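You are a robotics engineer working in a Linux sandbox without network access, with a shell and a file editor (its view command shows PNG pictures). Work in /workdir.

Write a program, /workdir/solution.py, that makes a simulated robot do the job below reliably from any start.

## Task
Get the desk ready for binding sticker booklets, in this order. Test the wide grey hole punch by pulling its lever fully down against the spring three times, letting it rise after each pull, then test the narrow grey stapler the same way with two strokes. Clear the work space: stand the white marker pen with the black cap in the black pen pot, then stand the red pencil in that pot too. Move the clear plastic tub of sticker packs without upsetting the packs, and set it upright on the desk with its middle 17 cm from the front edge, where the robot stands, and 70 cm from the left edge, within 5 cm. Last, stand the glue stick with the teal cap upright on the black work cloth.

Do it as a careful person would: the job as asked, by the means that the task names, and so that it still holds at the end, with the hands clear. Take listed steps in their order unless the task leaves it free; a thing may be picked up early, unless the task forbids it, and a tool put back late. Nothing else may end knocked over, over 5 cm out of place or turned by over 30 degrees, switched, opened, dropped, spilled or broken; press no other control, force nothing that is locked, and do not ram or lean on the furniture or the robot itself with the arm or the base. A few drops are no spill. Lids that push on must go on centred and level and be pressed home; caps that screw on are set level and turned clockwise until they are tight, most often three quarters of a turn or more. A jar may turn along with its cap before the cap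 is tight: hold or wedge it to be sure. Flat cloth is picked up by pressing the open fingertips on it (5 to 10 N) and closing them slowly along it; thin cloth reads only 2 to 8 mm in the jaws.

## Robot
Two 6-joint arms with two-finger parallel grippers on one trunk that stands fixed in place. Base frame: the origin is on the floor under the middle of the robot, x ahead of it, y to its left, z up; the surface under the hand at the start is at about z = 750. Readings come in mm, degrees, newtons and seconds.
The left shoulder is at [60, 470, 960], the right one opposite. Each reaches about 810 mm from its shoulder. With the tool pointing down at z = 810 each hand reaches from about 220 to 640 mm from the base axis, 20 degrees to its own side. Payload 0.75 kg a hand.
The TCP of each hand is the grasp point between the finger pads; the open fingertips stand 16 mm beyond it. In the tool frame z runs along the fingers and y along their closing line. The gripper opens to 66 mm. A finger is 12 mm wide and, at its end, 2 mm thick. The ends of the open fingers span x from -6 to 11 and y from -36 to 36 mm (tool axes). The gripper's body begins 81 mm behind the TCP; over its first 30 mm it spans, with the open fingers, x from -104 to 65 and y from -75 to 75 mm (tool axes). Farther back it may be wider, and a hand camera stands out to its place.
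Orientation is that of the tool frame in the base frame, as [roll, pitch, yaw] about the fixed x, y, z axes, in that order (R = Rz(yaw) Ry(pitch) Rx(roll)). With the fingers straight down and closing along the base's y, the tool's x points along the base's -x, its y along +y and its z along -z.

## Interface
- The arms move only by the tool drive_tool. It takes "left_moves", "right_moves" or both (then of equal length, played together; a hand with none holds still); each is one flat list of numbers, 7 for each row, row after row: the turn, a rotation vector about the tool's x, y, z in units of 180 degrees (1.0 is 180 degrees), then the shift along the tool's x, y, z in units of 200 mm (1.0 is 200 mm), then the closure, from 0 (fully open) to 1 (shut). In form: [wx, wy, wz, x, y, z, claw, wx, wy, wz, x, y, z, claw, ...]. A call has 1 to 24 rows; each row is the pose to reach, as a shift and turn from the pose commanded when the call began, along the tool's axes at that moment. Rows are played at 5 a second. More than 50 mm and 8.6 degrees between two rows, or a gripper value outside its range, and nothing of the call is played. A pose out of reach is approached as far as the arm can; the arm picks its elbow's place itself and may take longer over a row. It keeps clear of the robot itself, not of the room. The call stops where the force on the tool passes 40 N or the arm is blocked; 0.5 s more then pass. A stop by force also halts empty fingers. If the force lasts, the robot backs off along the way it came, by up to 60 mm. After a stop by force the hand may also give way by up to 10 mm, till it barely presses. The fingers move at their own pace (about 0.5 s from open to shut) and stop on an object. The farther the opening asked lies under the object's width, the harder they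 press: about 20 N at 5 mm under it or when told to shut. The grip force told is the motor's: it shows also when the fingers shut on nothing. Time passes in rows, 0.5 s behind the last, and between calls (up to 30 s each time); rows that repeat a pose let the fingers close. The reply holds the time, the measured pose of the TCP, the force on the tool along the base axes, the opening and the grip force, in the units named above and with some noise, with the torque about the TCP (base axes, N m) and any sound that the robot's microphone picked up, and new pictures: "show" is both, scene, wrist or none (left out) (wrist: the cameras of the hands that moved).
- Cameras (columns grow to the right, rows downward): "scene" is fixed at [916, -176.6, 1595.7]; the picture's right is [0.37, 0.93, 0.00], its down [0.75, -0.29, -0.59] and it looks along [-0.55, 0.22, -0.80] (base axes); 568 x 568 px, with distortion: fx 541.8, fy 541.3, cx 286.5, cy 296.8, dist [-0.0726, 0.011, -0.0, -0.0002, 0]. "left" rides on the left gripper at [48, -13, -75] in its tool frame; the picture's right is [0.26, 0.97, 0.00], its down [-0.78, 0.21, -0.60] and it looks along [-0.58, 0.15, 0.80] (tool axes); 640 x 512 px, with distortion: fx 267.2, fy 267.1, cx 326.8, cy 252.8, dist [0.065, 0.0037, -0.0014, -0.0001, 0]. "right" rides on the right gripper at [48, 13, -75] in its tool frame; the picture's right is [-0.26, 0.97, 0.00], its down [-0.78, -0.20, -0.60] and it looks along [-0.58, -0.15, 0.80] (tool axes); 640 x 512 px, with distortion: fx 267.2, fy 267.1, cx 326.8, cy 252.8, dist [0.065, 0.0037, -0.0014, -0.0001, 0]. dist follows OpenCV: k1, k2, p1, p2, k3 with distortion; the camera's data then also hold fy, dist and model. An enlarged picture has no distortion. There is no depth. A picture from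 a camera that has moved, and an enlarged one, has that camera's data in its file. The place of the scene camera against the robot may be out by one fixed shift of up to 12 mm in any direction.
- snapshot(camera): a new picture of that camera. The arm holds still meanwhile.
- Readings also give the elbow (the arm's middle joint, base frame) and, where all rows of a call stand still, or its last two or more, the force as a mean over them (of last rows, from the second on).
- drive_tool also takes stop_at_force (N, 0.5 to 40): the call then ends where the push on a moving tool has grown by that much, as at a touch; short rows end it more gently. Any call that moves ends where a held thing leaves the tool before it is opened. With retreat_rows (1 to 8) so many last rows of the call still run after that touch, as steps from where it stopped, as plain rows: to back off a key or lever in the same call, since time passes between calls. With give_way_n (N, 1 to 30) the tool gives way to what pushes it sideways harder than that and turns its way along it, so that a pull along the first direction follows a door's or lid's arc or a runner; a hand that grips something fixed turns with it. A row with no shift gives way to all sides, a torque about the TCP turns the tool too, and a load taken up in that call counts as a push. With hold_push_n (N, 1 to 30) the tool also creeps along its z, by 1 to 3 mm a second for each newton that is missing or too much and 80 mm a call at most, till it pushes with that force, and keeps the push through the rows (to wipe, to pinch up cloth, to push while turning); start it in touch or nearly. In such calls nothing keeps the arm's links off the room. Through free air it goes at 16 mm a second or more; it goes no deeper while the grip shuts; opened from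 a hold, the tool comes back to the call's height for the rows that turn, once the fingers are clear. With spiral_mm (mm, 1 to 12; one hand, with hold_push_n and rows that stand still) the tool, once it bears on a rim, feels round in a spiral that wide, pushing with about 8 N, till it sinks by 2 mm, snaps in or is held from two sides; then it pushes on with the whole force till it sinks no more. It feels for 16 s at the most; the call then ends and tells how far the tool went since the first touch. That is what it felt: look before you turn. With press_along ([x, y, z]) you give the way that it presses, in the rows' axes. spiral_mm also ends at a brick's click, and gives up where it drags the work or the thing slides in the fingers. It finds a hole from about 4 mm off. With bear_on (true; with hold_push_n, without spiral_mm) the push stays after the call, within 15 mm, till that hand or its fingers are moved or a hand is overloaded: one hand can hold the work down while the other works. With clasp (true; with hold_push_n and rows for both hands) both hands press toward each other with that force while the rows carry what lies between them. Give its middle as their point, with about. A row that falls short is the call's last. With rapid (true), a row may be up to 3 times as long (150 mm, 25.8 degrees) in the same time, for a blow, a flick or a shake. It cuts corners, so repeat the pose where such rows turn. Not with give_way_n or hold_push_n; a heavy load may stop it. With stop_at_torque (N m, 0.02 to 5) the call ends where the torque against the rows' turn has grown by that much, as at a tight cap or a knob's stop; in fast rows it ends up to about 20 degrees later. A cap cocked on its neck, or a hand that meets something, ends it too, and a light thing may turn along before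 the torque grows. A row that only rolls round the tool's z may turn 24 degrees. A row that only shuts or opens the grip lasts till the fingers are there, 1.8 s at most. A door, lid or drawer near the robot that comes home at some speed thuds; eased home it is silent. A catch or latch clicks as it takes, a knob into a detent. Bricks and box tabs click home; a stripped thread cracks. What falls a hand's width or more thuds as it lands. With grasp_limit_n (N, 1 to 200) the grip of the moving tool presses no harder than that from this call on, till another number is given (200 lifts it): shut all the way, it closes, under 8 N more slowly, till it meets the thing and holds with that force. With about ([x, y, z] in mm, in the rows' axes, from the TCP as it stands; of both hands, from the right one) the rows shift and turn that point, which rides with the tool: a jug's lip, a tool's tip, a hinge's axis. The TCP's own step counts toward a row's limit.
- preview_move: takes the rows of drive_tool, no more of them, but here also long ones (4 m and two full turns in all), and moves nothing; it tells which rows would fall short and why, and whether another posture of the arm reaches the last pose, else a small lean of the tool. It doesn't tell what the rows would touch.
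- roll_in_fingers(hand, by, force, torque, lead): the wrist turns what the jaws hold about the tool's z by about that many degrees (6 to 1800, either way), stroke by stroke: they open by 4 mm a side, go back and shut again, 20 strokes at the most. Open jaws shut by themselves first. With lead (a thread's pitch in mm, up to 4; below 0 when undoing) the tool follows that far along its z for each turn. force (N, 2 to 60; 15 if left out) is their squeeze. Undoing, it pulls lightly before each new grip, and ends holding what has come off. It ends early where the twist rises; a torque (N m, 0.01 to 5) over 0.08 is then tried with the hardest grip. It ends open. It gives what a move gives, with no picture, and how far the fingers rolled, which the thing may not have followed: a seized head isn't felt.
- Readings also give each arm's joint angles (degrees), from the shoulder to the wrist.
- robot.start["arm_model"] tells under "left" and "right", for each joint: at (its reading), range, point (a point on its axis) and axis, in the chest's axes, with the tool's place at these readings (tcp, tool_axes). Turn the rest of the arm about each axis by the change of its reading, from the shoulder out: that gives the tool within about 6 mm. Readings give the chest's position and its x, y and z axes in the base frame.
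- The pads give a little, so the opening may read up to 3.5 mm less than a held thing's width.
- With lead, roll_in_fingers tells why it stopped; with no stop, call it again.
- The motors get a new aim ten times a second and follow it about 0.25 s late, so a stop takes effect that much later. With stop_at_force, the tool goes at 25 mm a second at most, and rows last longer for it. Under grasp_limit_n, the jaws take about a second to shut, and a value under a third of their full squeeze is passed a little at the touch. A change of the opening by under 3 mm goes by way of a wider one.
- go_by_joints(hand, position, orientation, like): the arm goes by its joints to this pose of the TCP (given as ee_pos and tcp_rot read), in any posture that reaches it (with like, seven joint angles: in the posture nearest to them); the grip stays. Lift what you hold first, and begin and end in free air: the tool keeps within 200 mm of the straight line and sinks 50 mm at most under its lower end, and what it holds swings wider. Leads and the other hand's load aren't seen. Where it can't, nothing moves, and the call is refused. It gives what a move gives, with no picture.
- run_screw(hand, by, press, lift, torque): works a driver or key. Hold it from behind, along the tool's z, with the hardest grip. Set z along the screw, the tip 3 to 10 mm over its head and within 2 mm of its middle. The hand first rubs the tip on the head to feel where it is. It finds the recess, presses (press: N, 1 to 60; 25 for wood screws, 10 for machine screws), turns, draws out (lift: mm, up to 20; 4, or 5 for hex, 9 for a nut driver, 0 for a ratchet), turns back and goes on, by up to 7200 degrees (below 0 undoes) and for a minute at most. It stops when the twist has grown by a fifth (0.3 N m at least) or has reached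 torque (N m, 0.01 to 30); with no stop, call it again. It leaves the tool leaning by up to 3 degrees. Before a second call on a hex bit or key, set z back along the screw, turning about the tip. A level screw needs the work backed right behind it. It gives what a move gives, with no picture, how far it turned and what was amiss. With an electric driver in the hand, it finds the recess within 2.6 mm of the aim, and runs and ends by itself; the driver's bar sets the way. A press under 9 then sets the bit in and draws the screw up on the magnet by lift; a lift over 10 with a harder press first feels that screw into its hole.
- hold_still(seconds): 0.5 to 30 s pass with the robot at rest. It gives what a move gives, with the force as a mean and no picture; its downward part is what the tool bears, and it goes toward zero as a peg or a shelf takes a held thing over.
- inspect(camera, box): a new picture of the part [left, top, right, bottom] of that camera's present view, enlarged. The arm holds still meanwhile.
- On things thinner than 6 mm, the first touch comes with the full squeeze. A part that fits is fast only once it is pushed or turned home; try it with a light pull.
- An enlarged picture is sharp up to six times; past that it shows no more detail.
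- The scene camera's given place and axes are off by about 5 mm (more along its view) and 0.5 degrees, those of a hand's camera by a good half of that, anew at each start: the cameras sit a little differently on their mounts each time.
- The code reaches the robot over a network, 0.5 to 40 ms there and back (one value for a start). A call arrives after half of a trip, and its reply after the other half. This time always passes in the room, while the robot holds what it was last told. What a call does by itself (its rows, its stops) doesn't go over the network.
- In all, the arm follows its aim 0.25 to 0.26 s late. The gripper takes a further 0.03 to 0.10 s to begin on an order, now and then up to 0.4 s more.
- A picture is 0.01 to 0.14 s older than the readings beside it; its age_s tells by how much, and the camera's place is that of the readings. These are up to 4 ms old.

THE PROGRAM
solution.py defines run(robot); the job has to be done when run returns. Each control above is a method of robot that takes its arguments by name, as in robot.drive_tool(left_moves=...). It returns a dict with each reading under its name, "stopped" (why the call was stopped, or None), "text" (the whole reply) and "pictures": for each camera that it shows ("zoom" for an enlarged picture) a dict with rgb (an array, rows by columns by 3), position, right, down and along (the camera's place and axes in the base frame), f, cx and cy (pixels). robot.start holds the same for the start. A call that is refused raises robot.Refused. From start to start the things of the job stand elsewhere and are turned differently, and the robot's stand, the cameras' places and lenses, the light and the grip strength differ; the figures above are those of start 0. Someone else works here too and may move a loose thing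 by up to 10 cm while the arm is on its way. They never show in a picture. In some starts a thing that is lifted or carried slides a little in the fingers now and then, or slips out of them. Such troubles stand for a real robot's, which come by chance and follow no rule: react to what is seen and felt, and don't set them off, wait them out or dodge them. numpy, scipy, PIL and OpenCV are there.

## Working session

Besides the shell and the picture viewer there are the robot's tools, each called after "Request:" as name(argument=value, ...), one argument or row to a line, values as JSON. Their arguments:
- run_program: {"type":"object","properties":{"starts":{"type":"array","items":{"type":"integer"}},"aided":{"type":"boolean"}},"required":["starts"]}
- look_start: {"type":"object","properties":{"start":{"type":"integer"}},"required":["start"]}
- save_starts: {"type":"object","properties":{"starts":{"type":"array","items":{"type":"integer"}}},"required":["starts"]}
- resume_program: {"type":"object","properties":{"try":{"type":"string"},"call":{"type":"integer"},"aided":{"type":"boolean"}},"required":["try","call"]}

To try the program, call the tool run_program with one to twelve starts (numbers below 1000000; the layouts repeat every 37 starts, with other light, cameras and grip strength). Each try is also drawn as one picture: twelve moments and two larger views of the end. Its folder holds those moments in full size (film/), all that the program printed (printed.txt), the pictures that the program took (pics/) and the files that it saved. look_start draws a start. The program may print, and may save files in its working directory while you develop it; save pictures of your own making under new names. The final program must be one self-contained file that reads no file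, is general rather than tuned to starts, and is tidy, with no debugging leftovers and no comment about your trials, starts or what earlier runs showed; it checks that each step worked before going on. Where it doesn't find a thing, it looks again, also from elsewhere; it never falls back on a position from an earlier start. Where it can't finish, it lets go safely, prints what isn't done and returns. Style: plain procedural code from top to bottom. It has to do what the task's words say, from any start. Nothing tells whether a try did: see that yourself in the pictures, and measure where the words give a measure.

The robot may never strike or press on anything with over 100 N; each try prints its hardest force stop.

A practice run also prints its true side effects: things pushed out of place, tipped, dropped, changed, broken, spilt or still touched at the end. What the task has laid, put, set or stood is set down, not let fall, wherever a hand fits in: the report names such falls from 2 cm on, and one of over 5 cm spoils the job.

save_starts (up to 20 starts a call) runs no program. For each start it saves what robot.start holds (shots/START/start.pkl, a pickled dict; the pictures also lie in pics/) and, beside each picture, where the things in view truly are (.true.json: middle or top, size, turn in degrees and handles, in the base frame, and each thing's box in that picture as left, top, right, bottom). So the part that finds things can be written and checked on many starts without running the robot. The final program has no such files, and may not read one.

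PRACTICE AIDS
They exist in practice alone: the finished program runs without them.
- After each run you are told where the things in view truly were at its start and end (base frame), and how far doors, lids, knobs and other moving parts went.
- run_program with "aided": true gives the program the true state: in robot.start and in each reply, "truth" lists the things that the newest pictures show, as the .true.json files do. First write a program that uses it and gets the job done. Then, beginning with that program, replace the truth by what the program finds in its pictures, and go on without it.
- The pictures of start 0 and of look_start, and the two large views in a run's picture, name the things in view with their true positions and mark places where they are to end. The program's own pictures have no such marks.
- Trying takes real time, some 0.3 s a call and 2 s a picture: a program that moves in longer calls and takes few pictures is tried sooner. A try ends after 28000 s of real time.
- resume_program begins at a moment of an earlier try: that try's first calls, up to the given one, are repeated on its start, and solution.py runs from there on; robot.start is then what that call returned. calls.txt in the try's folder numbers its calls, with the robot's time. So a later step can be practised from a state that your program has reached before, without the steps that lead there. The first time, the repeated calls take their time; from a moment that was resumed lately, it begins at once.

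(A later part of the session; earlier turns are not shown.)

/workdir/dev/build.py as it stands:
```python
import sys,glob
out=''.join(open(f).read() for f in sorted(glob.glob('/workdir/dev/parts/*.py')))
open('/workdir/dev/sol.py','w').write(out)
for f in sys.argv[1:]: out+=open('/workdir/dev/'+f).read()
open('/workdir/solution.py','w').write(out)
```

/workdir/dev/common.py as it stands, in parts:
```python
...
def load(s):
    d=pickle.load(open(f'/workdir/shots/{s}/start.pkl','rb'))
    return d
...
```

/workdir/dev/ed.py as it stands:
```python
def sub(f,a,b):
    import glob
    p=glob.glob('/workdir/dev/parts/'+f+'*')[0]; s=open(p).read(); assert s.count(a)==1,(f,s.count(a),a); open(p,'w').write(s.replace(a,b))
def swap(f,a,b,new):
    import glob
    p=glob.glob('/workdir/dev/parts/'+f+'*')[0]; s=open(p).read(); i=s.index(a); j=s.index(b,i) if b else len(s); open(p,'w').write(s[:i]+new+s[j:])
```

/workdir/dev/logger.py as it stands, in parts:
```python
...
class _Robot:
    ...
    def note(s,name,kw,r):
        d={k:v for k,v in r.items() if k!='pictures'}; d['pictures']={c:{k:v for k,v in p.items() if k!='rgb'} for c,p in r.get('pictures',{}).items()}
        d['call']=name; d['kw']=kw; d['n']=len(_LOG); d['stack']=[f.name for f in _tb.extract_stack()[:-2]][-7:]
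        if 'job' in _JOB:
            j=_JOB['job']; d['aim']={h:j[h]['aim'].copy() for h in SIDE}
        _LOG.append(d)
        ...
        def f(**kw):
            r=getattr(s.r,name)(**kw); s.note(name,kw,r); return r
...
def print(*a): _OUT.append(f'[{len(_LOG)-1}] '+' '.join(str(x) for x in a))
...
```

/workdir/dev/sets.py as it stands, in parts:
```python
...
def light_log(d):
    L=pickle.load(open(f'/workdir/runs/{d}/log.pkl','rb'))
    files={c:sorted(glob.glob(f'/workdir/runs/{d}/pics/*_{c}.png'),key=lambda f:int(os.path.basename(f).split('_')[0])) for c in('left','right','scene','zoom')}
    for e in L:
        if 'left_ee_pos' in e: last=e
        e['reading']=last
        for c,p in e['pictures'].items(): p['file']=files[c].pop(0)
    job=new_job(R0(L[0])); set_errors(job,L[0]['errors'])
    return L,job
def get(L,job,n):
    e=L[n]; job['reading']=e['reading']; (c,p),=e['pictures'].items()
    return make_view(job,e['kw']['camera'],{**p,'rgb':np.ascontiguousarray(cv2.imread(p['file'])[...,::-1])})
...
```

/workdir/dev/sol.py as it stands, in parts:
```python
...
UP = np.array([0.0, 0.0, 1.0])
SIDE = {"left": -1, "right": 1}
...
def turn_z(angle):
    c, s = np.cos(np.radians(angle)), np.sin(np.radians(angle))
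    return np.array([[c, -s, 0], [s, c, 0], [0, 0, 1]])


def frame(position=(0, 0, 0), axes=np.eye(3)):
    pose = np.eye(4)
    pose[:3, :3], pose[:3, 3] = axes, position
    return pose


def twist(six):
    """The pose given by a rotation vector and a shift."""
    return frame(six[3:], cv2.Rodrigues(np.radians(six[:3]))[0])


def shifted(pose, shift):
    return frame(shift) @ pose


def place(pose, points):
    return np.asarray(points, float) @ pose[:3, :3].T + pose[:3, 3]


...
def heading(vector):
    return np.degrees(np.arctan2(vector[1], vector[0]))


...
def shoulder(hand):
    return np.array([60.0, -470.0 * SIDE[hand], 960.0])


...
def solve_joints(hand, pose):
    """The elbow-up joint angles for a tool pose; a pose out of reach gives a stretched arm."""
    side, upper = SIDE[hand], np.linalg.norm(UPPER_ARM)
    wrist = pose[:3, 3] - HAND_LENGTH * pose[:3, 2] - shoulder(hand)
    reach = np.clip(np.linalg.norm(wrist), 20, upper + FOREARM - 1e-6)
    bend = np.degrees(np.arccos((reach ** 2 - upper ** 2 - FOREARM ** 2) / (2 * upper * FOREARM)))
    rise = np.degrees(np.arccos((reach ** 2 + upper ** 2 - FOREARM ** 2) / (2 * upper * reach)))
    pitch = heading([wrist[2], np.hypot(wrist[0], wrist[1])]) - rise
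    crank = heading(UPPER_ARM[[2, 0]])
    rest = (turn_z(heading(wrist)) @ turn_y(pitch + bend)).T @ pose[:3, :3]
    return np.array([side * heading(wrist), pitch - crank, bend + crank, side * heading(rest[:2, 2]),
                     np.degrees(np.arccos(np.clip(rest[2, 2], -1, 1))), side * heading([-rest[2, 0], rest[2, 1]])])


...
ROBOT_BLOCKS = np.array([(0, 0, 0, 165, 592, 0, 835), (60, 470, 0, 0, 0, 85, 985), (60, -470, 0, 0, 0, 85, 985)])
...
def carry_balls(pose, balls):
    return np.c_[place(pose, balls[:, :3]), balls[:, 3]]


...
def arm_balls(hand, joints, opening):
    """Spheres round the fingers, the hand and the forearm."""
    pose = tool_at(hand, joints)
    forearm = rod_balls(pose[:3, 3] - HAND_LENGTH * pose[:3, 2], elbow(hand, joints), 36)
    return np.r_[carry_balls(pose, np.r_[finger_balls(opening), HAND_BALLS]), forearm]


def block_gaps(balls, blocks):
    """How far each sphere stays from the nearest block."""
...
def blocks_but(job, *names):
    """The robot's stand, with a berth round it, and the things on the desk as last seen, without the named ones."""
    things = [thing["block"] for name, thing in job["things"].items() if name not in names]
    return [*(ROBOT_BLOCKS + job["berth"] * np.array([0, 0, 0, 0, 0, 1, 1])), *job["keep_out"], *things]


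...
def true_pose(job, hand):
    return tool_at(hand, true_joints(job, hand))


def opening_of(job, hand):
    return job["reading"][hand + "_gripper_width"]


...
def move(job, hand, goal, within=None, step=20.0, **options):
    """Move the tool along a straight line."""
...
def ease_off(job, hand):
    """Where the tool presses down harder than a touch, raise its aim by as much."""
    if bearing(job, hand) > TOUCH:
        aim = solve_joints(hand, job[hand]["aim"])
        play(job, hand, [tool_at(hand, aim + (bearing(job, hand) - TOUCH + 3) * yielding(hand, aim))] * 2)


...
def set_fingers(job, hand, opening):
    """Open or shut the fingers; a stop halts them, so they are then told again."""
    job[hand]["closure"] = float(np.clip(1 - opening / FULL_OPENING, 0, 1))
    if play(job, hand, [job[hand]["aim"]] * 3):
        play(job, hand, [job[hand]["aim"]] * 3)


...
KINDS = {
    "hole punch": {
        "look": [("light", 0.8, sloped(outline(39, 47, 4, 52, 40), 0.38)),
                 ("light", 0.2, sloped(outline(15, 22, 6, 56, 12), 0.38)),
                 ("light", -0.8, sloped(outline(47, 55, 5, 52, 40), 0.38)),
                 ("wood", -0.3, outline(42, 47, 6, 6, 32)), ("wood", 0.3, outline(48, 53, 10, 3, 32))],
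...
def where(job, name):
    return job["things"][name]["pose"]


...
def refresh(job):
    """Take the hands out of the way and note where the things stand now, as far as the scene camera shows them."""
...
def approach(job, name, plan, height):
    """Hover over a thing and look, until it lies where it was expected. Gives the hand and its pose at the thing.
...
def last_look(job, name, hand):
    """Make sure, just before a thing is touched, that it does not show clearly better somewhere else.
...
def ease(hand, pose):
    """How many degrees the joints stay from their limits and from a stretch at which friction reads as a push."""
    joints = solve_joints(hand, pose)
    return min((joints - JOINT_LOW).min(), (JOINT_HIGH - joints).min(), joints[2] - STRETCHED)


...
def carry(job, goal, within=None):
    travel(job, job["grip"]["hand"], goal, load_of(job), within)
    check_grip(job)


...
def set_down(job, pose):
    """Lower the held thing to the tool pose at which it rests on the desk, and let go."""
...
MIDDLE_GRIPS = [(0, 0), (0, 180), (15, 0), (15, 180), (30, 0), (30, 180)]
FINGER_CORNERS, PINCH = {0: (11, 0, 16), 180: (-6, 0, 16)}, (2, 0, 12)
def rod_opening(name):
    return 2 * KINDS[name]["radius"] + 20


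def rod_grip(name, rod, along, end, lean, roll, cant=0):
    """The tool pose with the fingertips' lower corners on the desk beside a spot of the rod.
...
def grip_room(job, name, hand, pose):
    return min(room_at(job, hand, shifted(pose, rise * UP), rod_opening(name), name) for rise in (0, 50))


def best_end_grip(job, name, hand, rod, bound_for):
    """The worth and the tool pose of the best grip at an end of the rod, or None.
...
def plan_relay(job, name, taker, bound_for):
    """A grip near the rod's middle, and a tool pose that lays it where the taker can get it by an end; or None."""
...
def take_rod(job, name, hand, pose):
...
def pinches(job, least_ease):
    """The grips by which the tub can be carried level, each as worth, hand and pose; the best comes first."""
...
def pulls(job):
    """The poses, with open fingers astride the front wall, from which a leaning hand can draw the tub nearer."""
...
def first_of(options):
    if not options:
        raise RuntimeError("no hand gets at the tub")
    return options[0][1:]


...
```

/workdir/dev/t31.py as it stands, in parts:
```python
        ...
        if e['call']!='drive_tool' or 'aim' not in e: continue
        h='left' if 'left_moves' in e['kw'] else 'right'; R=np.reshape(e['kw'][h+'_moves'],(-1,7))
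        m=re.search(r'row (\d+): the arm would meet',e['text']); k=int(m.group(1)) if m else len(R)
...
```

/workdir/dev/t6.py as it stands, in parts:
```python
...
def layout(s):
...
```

View /workdir/viz/a.png

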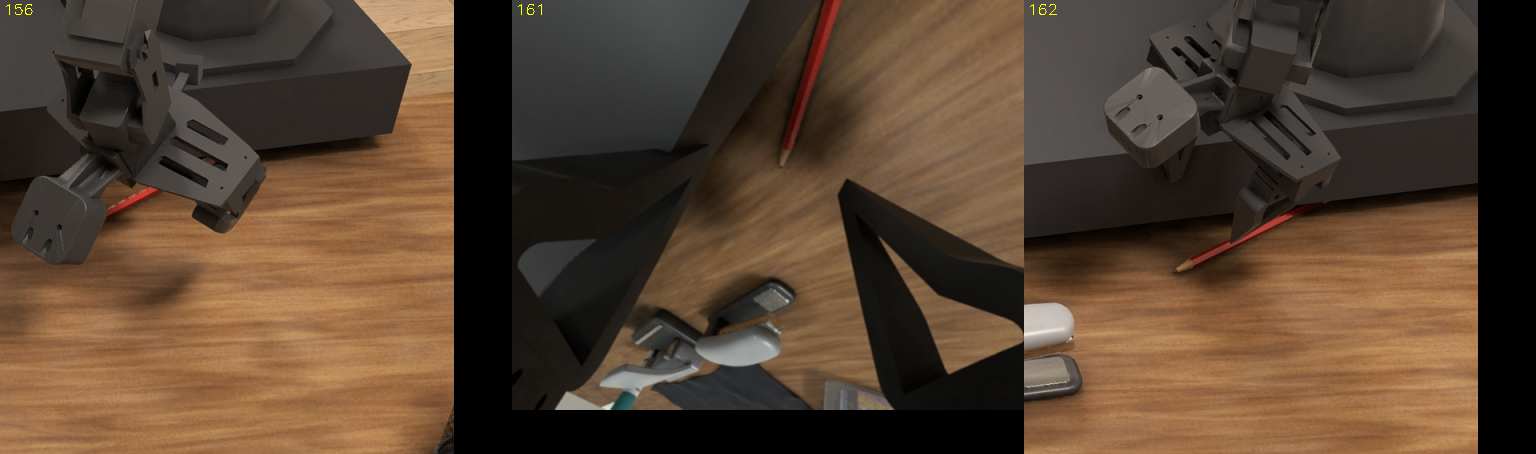

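```bash
cd /workdir/dev; python3 - <<'E'
from sets import *
np.set_printoptions(precision=1)
for d in sorted(glob.glob('/workdir/runs/0[12]*/log.pkl')):
    d=d.split('/')[-2]
    if d[:3]<'014': continue
    L=pickle.load(open(f'/workdir/runs/{d}/log.pkl','rb')); k=0
    for e in L:
        if 'out of reach' in e.get('text',''):
            h='left' if 'left_moves' in e['kw'] else 'right'; rows=np.reshape(e['kw'][h+'_moves'],(-1,7)); a=e['aim'][h]
            out=[]
            for r in rows:
                p=a@twist(np.r_[r[:3]*180,r[3:6]*200]); b=arm_balls(h,solve_joints(h,p),e[h+'_gripper_width']); g=block_gaps(b,ROBOT_BLOCKS); out.append('%.0f(%d)'%(g.min(),g.argmin()))
            t=e['text']; i=t.index('out of reach'); print(d,e['n'],e['stack'][-4:-2],' '.join(out[-6:]),len(rows),'|',t[i:i+260].replace('\n',' ')); k+=1
            if k>1: break
E
cat t6.py | head -20; cat mkres.py
```

```text
014_start26 166 ['take', 'move'] 29(39) 17(39) 8(39) 5(39) 6(39) 6(39) 6 | out of reach, approached as far as the arm can: row 5 (row 5: the arm would meet the robot's body; short by 4.0 mm and 0.0 degrees) right_ee_pos: [278.8, -626.7, 1053.6] right_tcp_rot: [179.3, -0.2, 147.2] right_ft_force: [3.0, -2.0, -2.1] right_wrist_torque: 
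017_start26 218 ['take', 'move'] 5(39) 6(39) 6(39) 6(39) 6(39) 6(39) 7 | out of reach, approached as far as the arm can: row 2 (row 2: the arm would meet the robot's body; short by 4.0 mm and 0.0 degrees) right_ee_pos: [278.4, -625.9, 1053.5] right_tcp_rot: [179.3, -0.6, 147.3] right_ft_force: [3.4, -2.5, -1.9] right_wrist_torque: 
018_start19 157 ['lift', 'move'] 13(32) 18(32) 26(32) 34(32) 34(32) 34(32) 7 | out of reach, approached as far as the arm can: row 1 (row 1: the arm would meet the robot's body; short by 4.0 mm and 0.0 degrees) right_ee_pos: [280.7, -615.8, 1049.9] right_tcp_rot: [175.0, -0.2, 147.5] right_ft_force: [5.8, -3.4, 0.7] right_wrist_torque: [
018_start19 158 ['carry', 'travel'] 9(32) 12(32) 17(32) 20(32) 22(32) 22(32) 6 | out of reach, approached as far as the arm can: row 1 (row 1: the arm would meet the robot's body; short by 7.0 mm and 1.0 degrees) right_ee_pos: [280.6, -615.8, 1049.9] right_tcp_rot: [175.0, -0.2, 147.5] right_ft_force: [5.7, -2.4, -0.5] right_wrist_torque: 
024_start113 164 ['take', 'move'] 17(25) 14(26) 12(26) 11(26) 11(26) 11(26) 6 | out of reach, approached as far as the arm can: row 4 (row 4: the arm would meet the robot's body; short by 4.0 mm and 0.0 degrees) right_ee_pos: [274.4, -620.5, 1047.8] right_tcp_rot: [176.4, -2.4, 145.9] right_ft_force: [4.1, -2.8, -0.9] right_wrist_torque: 
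from t2 import *
def layout(s):
    T={}
    for t in truth(s):
        if t.get('tilt',0)<20 and not(t['name']=='pen pot' and 'centre' in t): T.setdefault(t['name'],t)
    if 'pencil' not in T: T['pencil']={'centre':(247,360,754),'yaw':-66}
    if 'hole punch' not in T: T['hole punch']={'centre':np.add(T['hole punch lever']['centre'],[10,0,0]),'yaw':-90}
    if 'stapler' not in T: T['stapler']={'centre':T['stapler arm']['centre'],'yaw':-90}
    if 'sticker tub' not in T: T['sticker tub']={'centre':np.add(T['desk front strip']['top'],[364,27,0]),'yaw':-135}
    if 'pen pot' not in T: T['pen pot']={'top':{28:(546,254,754),33:(543,388,754),15:(580,350,754)}[s]}
    job=new_job(R0(load(s)))
    for n in NAMES:
        c,y=tpose(T,n); k=KINDS[n]; p=shifted(frame(k['rests'][0][:3,3],turn_z(y or 0)@k['rests'][0][:3,:3]),[c[0],c[1],0]); put(job,n,p)
    d=T['desk front strip']['top']; job['goal']=np.array([d[0]-125+170,d[1]+200])
    b=where(job,'tub')@frame((0,185 if where(job,'tub')[0,1]>0 else -185,0)); job['keep_out']=[(*b[:2,3],heading(b[:2,0]),220,100,0,860)]
    return job
def put(job,n,p):
    f=KINDS[n]['footprint'] if p[2,0]<.5 else (0,0,13,97)
    job['things'][n]={'pose':p,'block':(*p[:2,3],heading(p[:2,0]),*f[:3],750+f[3])}
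def options(job,name,hand='left'):
from t6 import *
import pickle,sys
d,call,step=sys.argv[1],int(sys.argv[2]),int(sys.argv[3]); L=pickle.load(open(f'/workdir/runs/{d}/log.pkl','rb'))
s=int(d.split('start')[1])%37; job=layout(s); T={}
for e in L[:call+1]:
    for t in e.get('truth',[]):
        if t['name'] in('sticker tub','glue stick') or t['name']=='pen pot' and 'top' in t: T[t['name']]=t
th={n:t['pose'] for n,t in job['things'].items() if step<=3 or n!='marker' and (step<=4 or n!='pencil')}
if 'sticker tub' in T: th['tub']=frame((*T['sticker tub']['centre'][:2],750),turn_z(T['sticker tub']['yaw']))
if 'pen pot' in T: th['pen pot']=frame((*T['pen pot']['top'][:2],750))
nx=[e for e in L[call+1:] if 'aim' in e][0]
open('res.py','w').write(f'''

def survey(job):
    set_errors(job,np.array({L[0]['errors'].tolist()})); job['tub_goal']=np.array({list(map(float,job['goal']))+[750.]}); job['keep_out']={[tuple(map(float,b)) for b in job['keep_out']]}
    for n,p in { {n:p.tolist() for n,p in th.items()} }.items(): note(job,n,np.array(p))
    for h,p in { {h:p.tolist() for h,p in nx['aim'].items()} }.items(): job[h]['aim']=np.array(p)
    if {step}>3: job['potted']['marker']=1
_nj=new_job
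def new_job(robot):
    job=_nj(robot); survey(job); return job
STEPS[:]=STEPS[{step}:]
''')
```

```bash
cd /workdir/dev; cat > e5.py <<'E'
from ed import sub,swap
sub('70','''def rod_shape(name):''','''def rakes(job, name):
    """The poses, with the fingertips on the desk behind a rod, from which a hand can rake it toward more room."""
    rod, kind, options = where(job, name), KINDS[name], []
    for hand, along, turn, (lean, roll) in product(SIDE, (0, -0.15, 0.15, -0.3, 0.3), (90, -90), MIDDLE_GRIPS):
        across = rod @ frame((along * kind["length"], 0, 0), turn_z(turn))
        pose, way = rod_grip(name, across, -2 * kind["radius"] - 4, 1, lean, roll), RAKE * across[:3, 0]
        gaps = [block_gaps(carry_balls(shifted(rod, part * way), rod_shape(name)), blocks_but(job, name)).min()
                for part in (0, 0.8)]
        room = min(grip_room(job, name, hand, shifted(pose, part * way)) for part in (0, 1))
        if room > 2 and gaps[1] > gaps[0] + 5:
            worth = min(gaps[1], 40) + min(room, 10) + min(ease(hand, pose), 10) - 60 * abs(along) - lean / 5
            options.append((worth, hand, pose))
    return sorted(options, key=lambda option: -option[0])


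def rake_out(job, name):
    hand, pose = approach(job, name, lambda job, name: first_of(rakes(job, name), name), 55)
    rod = where(job, name)
    way = -RAKE * rod[:3, 1] * np.sign(place(np.linalg.inv(rod), place(pose, PINCH))[1])
    reach_down(job, name, hand, pose, rod_opening(name), 2 * KINDS[name]["radius"] + 6)
    move(job, hand, shifted(pose, way), step=5.0, learn=False, push=2.0)
    note(job, name, shifted(rod, 0.8 * way))
    move(job, hand, shifted(pose, 0.85 * way + 50 * UP), step=10.0)


def rod_shape(name):''')
sub('70','''FINGER_CORNERS, PINCH = {0: (11, 0, 16), 180: (-6, 0, 16)}, (2, 0, 12)
''','''FINGER_CORNERS, PINCH = {0: (11, 0, 16), 180: (-6, 0, 16)}, (2, 0, 12)
RAKE = 70.0
''')
swap('70','def take_by_end','def tip_in_tool','''def cornered(job, name, taker, bound_for):
    """Whether a rod reaches in under the robot's stand, or lies where no hand gets round it."""
    rod = where(job, name)
    return (block_gaps(carry_balls(rod, rod_shape(name)), ROBOT_BLOCKS).min() < 0
            or not (best_end_grip(job, name, taker, rod, bound_for) or plan_relay(job, name, taker, bound_for)))


def take_by_end(job, name, taker, bound_for):
    """Pick a lying rod up by an end; where it lies awkwardly, rake it out or lay it somewhere better first."""
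    def plan(job, name):
        grip = best_end_grip(job, name, taker, where(job, name), bound_for)
        awkward = grip is None or grip[0] < KINDS[name]["good_grip"] and not relaid
        job["relay"] = plan_relay(job, name, taker, bound_for) if awkward else None
        if job["relay"] is None and grip is None:
            raise RuntimeError(f"no hand gets at the {name}")
        return (taker, grip[1]) if job["relay"] is None else job["relay"][:2]

    for _ in range(2):
        if cornered(job, name, taker, bound_for) and rakes(job, name):
            rake_out(job, name)
            refresh(job)
    for relaid in (False, True, True):
        hand, pose = approach(job, name, plan, 55)
        end = np.sign(place(np.linalg.inv(where(job, name)), place(pose, PINCH))[0])
        take_rod(job, name, hand, pose)
        if job["relay"] is None:
            job["held_end"][name] = end
            return
        carry(job, shifted(job["relay"][2], 25 * UP), within=2.0)
        set_down(job, shifted(job["relay"][2], 1.5 * UP))
    raise RuntimeError(f"the {name} could not be taken by an end")


''')
swap('65','def take(','    set_fingers(job, hand, 0)\n    held','''def reach_down(job, name, hand, pose, opening, clear):
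    """Lower the open fingers to a thing, from a height at which they clear it."""
    set_fingers(job, hand, opening)
    if move(job, hand, shifted(pose, clear * UP), within=1.5):
        raise RuntimeError(f"the hand was stopped over the {name}")
    last_look(job, name, hand)
    if move(job, hand, pose, step=4.0, learn=False) or true_pose(job, hand)[2, 3] - pose[2, 3] > 8:
        raise RuntimeError(f"the fingers did not get down to the {name}")
    ease_off(job, hand)


def take(job, name, hand, pose, width, opening, shape, clear):
    """Shut the fingers round a thing whose shape is a set of spheres in its own frame."""
    reach_down(job, name, hand, pose, opening, clear)
''')
swap('80','def first_of','def pull_nearer','')
sub('55','def room_at','''def first_of(options, name):
    """The hand and the pose of the best of these ways to get at a thing."""
    if not options:
        raise RuntimeError(f"no hand gets at the {name}")
    return options[0][1:]


def room_at''')
sub('80','first_of(pulls(job))','first_of(pulls(job), name)')
sub('80','first_of(pinches(job, 4))','first_of(pinches(job, 4), name)')
E
python3 e5.py; python3 build.py logger.py; cat > t51.py <<'E'
from t6 import *
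rng=np.random.default_rng(int(sys.argv[1])); C={}
for k in range(90):
    s=rng.integers(37); job=layout(s); job['berth']=18.; name=('pencil','marker')[k%3==0]
    if name=='pencil': del job['things']['marker']
    B=where(job,'pen pot')[:3,3]+195*UP; hand=min(SIDE,key=lambda side:np.linalg.norm(shoulder(side)-B))
    for _ in range(200):
        a=rng.uniform(0,6.28); p=shifted(where(job,name),rng.uniform(60,100)*np.array([np.cos(a),np.sin(a),0]))@frame(axes=turn_z(rng.uniform(-20,20)))
        g=block_gaps(carry_balls(p,rod_shape(name)),[t['block'] for n,t in job['things'].items() if n!=name]).min(); r=block_gaps(carry_balls(p,rod_shape(name)),ROBOT_BLOCKS).min()
        if g>2 and p[0,3]>170 and min(g,r)<25: break
    else: continue
    note(job,name,p); can=lambda:bool(best_end_grip(job,name,hand,where(job,name),B) or plan_relay(job,name,hand,B)); o=[name,'stand' if r<g else 'thing',can()]
    for _ in range(2):
        if cornered(job,name,hand,B):
            R=rakes(job,name); o.append(bool(R))
            if not R: break
            rod=where(job,name); note(job,name,shifted(rod,-56*rod[:3,1]*np.sign(place(np.linalg.inv(rod),place(R[0][2],PINCH))[1])))
    o+=['->',can()]; C[tuple(o)]=C.get(tuple(o),0)+1
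    if not o[-1]: print(s,name,p[:2,3],heading(p[:2,0]).round(),g.round(),r.round(),flush=True)
for k in sorted(C,key=str): print(k,C[k])
E
export OMP_NUM_THREADS=1 OPENBLAS_NUM_THREADS=1; (python3 t51.py 1 > h1.txt &); time python3 t51.py 2; sleep 20; cat h1.txt
```

```text
32 pencil [182.6 328.5] 93.0 143.0 9.0
28 pencil [200.   54.1] -77.0 123.0 12.0
2 pencil [172.6 403.8] 117.0 155.0 -15.0
22 marker [399.5 100.8] -80.0 3.0 214.0
('marker', 'thing', False, False, '->', False) 1
('marker', 'thing', True, '->', True) 29
('pencil', 'stand', False, False, '->', False) 3
('pencil', 'stand', True, '->', True) 18
('pencil', 'stand', True, False, '->', True) 4
('pencil', 'stand', True, True, '->', True) 10
('pencil', 'thing', True, '->', True) 20
2 pencil [184.3 447.9] 110.0 190.0 -5.0
12 pencil [190.  412.7] 107.0 202.0 -4.0
('marker', 'thing', True, '->', True) 30
('pencil', 'stand', False, False, '->', False) 2
('pencil', 'stand', True, '->', True) 13
('pencil', 'stand', True, False, '->', True) 7
('pencil', 'stand', True, True, '->', True) 10
('pencil', 'thing', True, '->', True) 21
real	0m40.234s
user	0m38.339s
sys	0m0.294s
```

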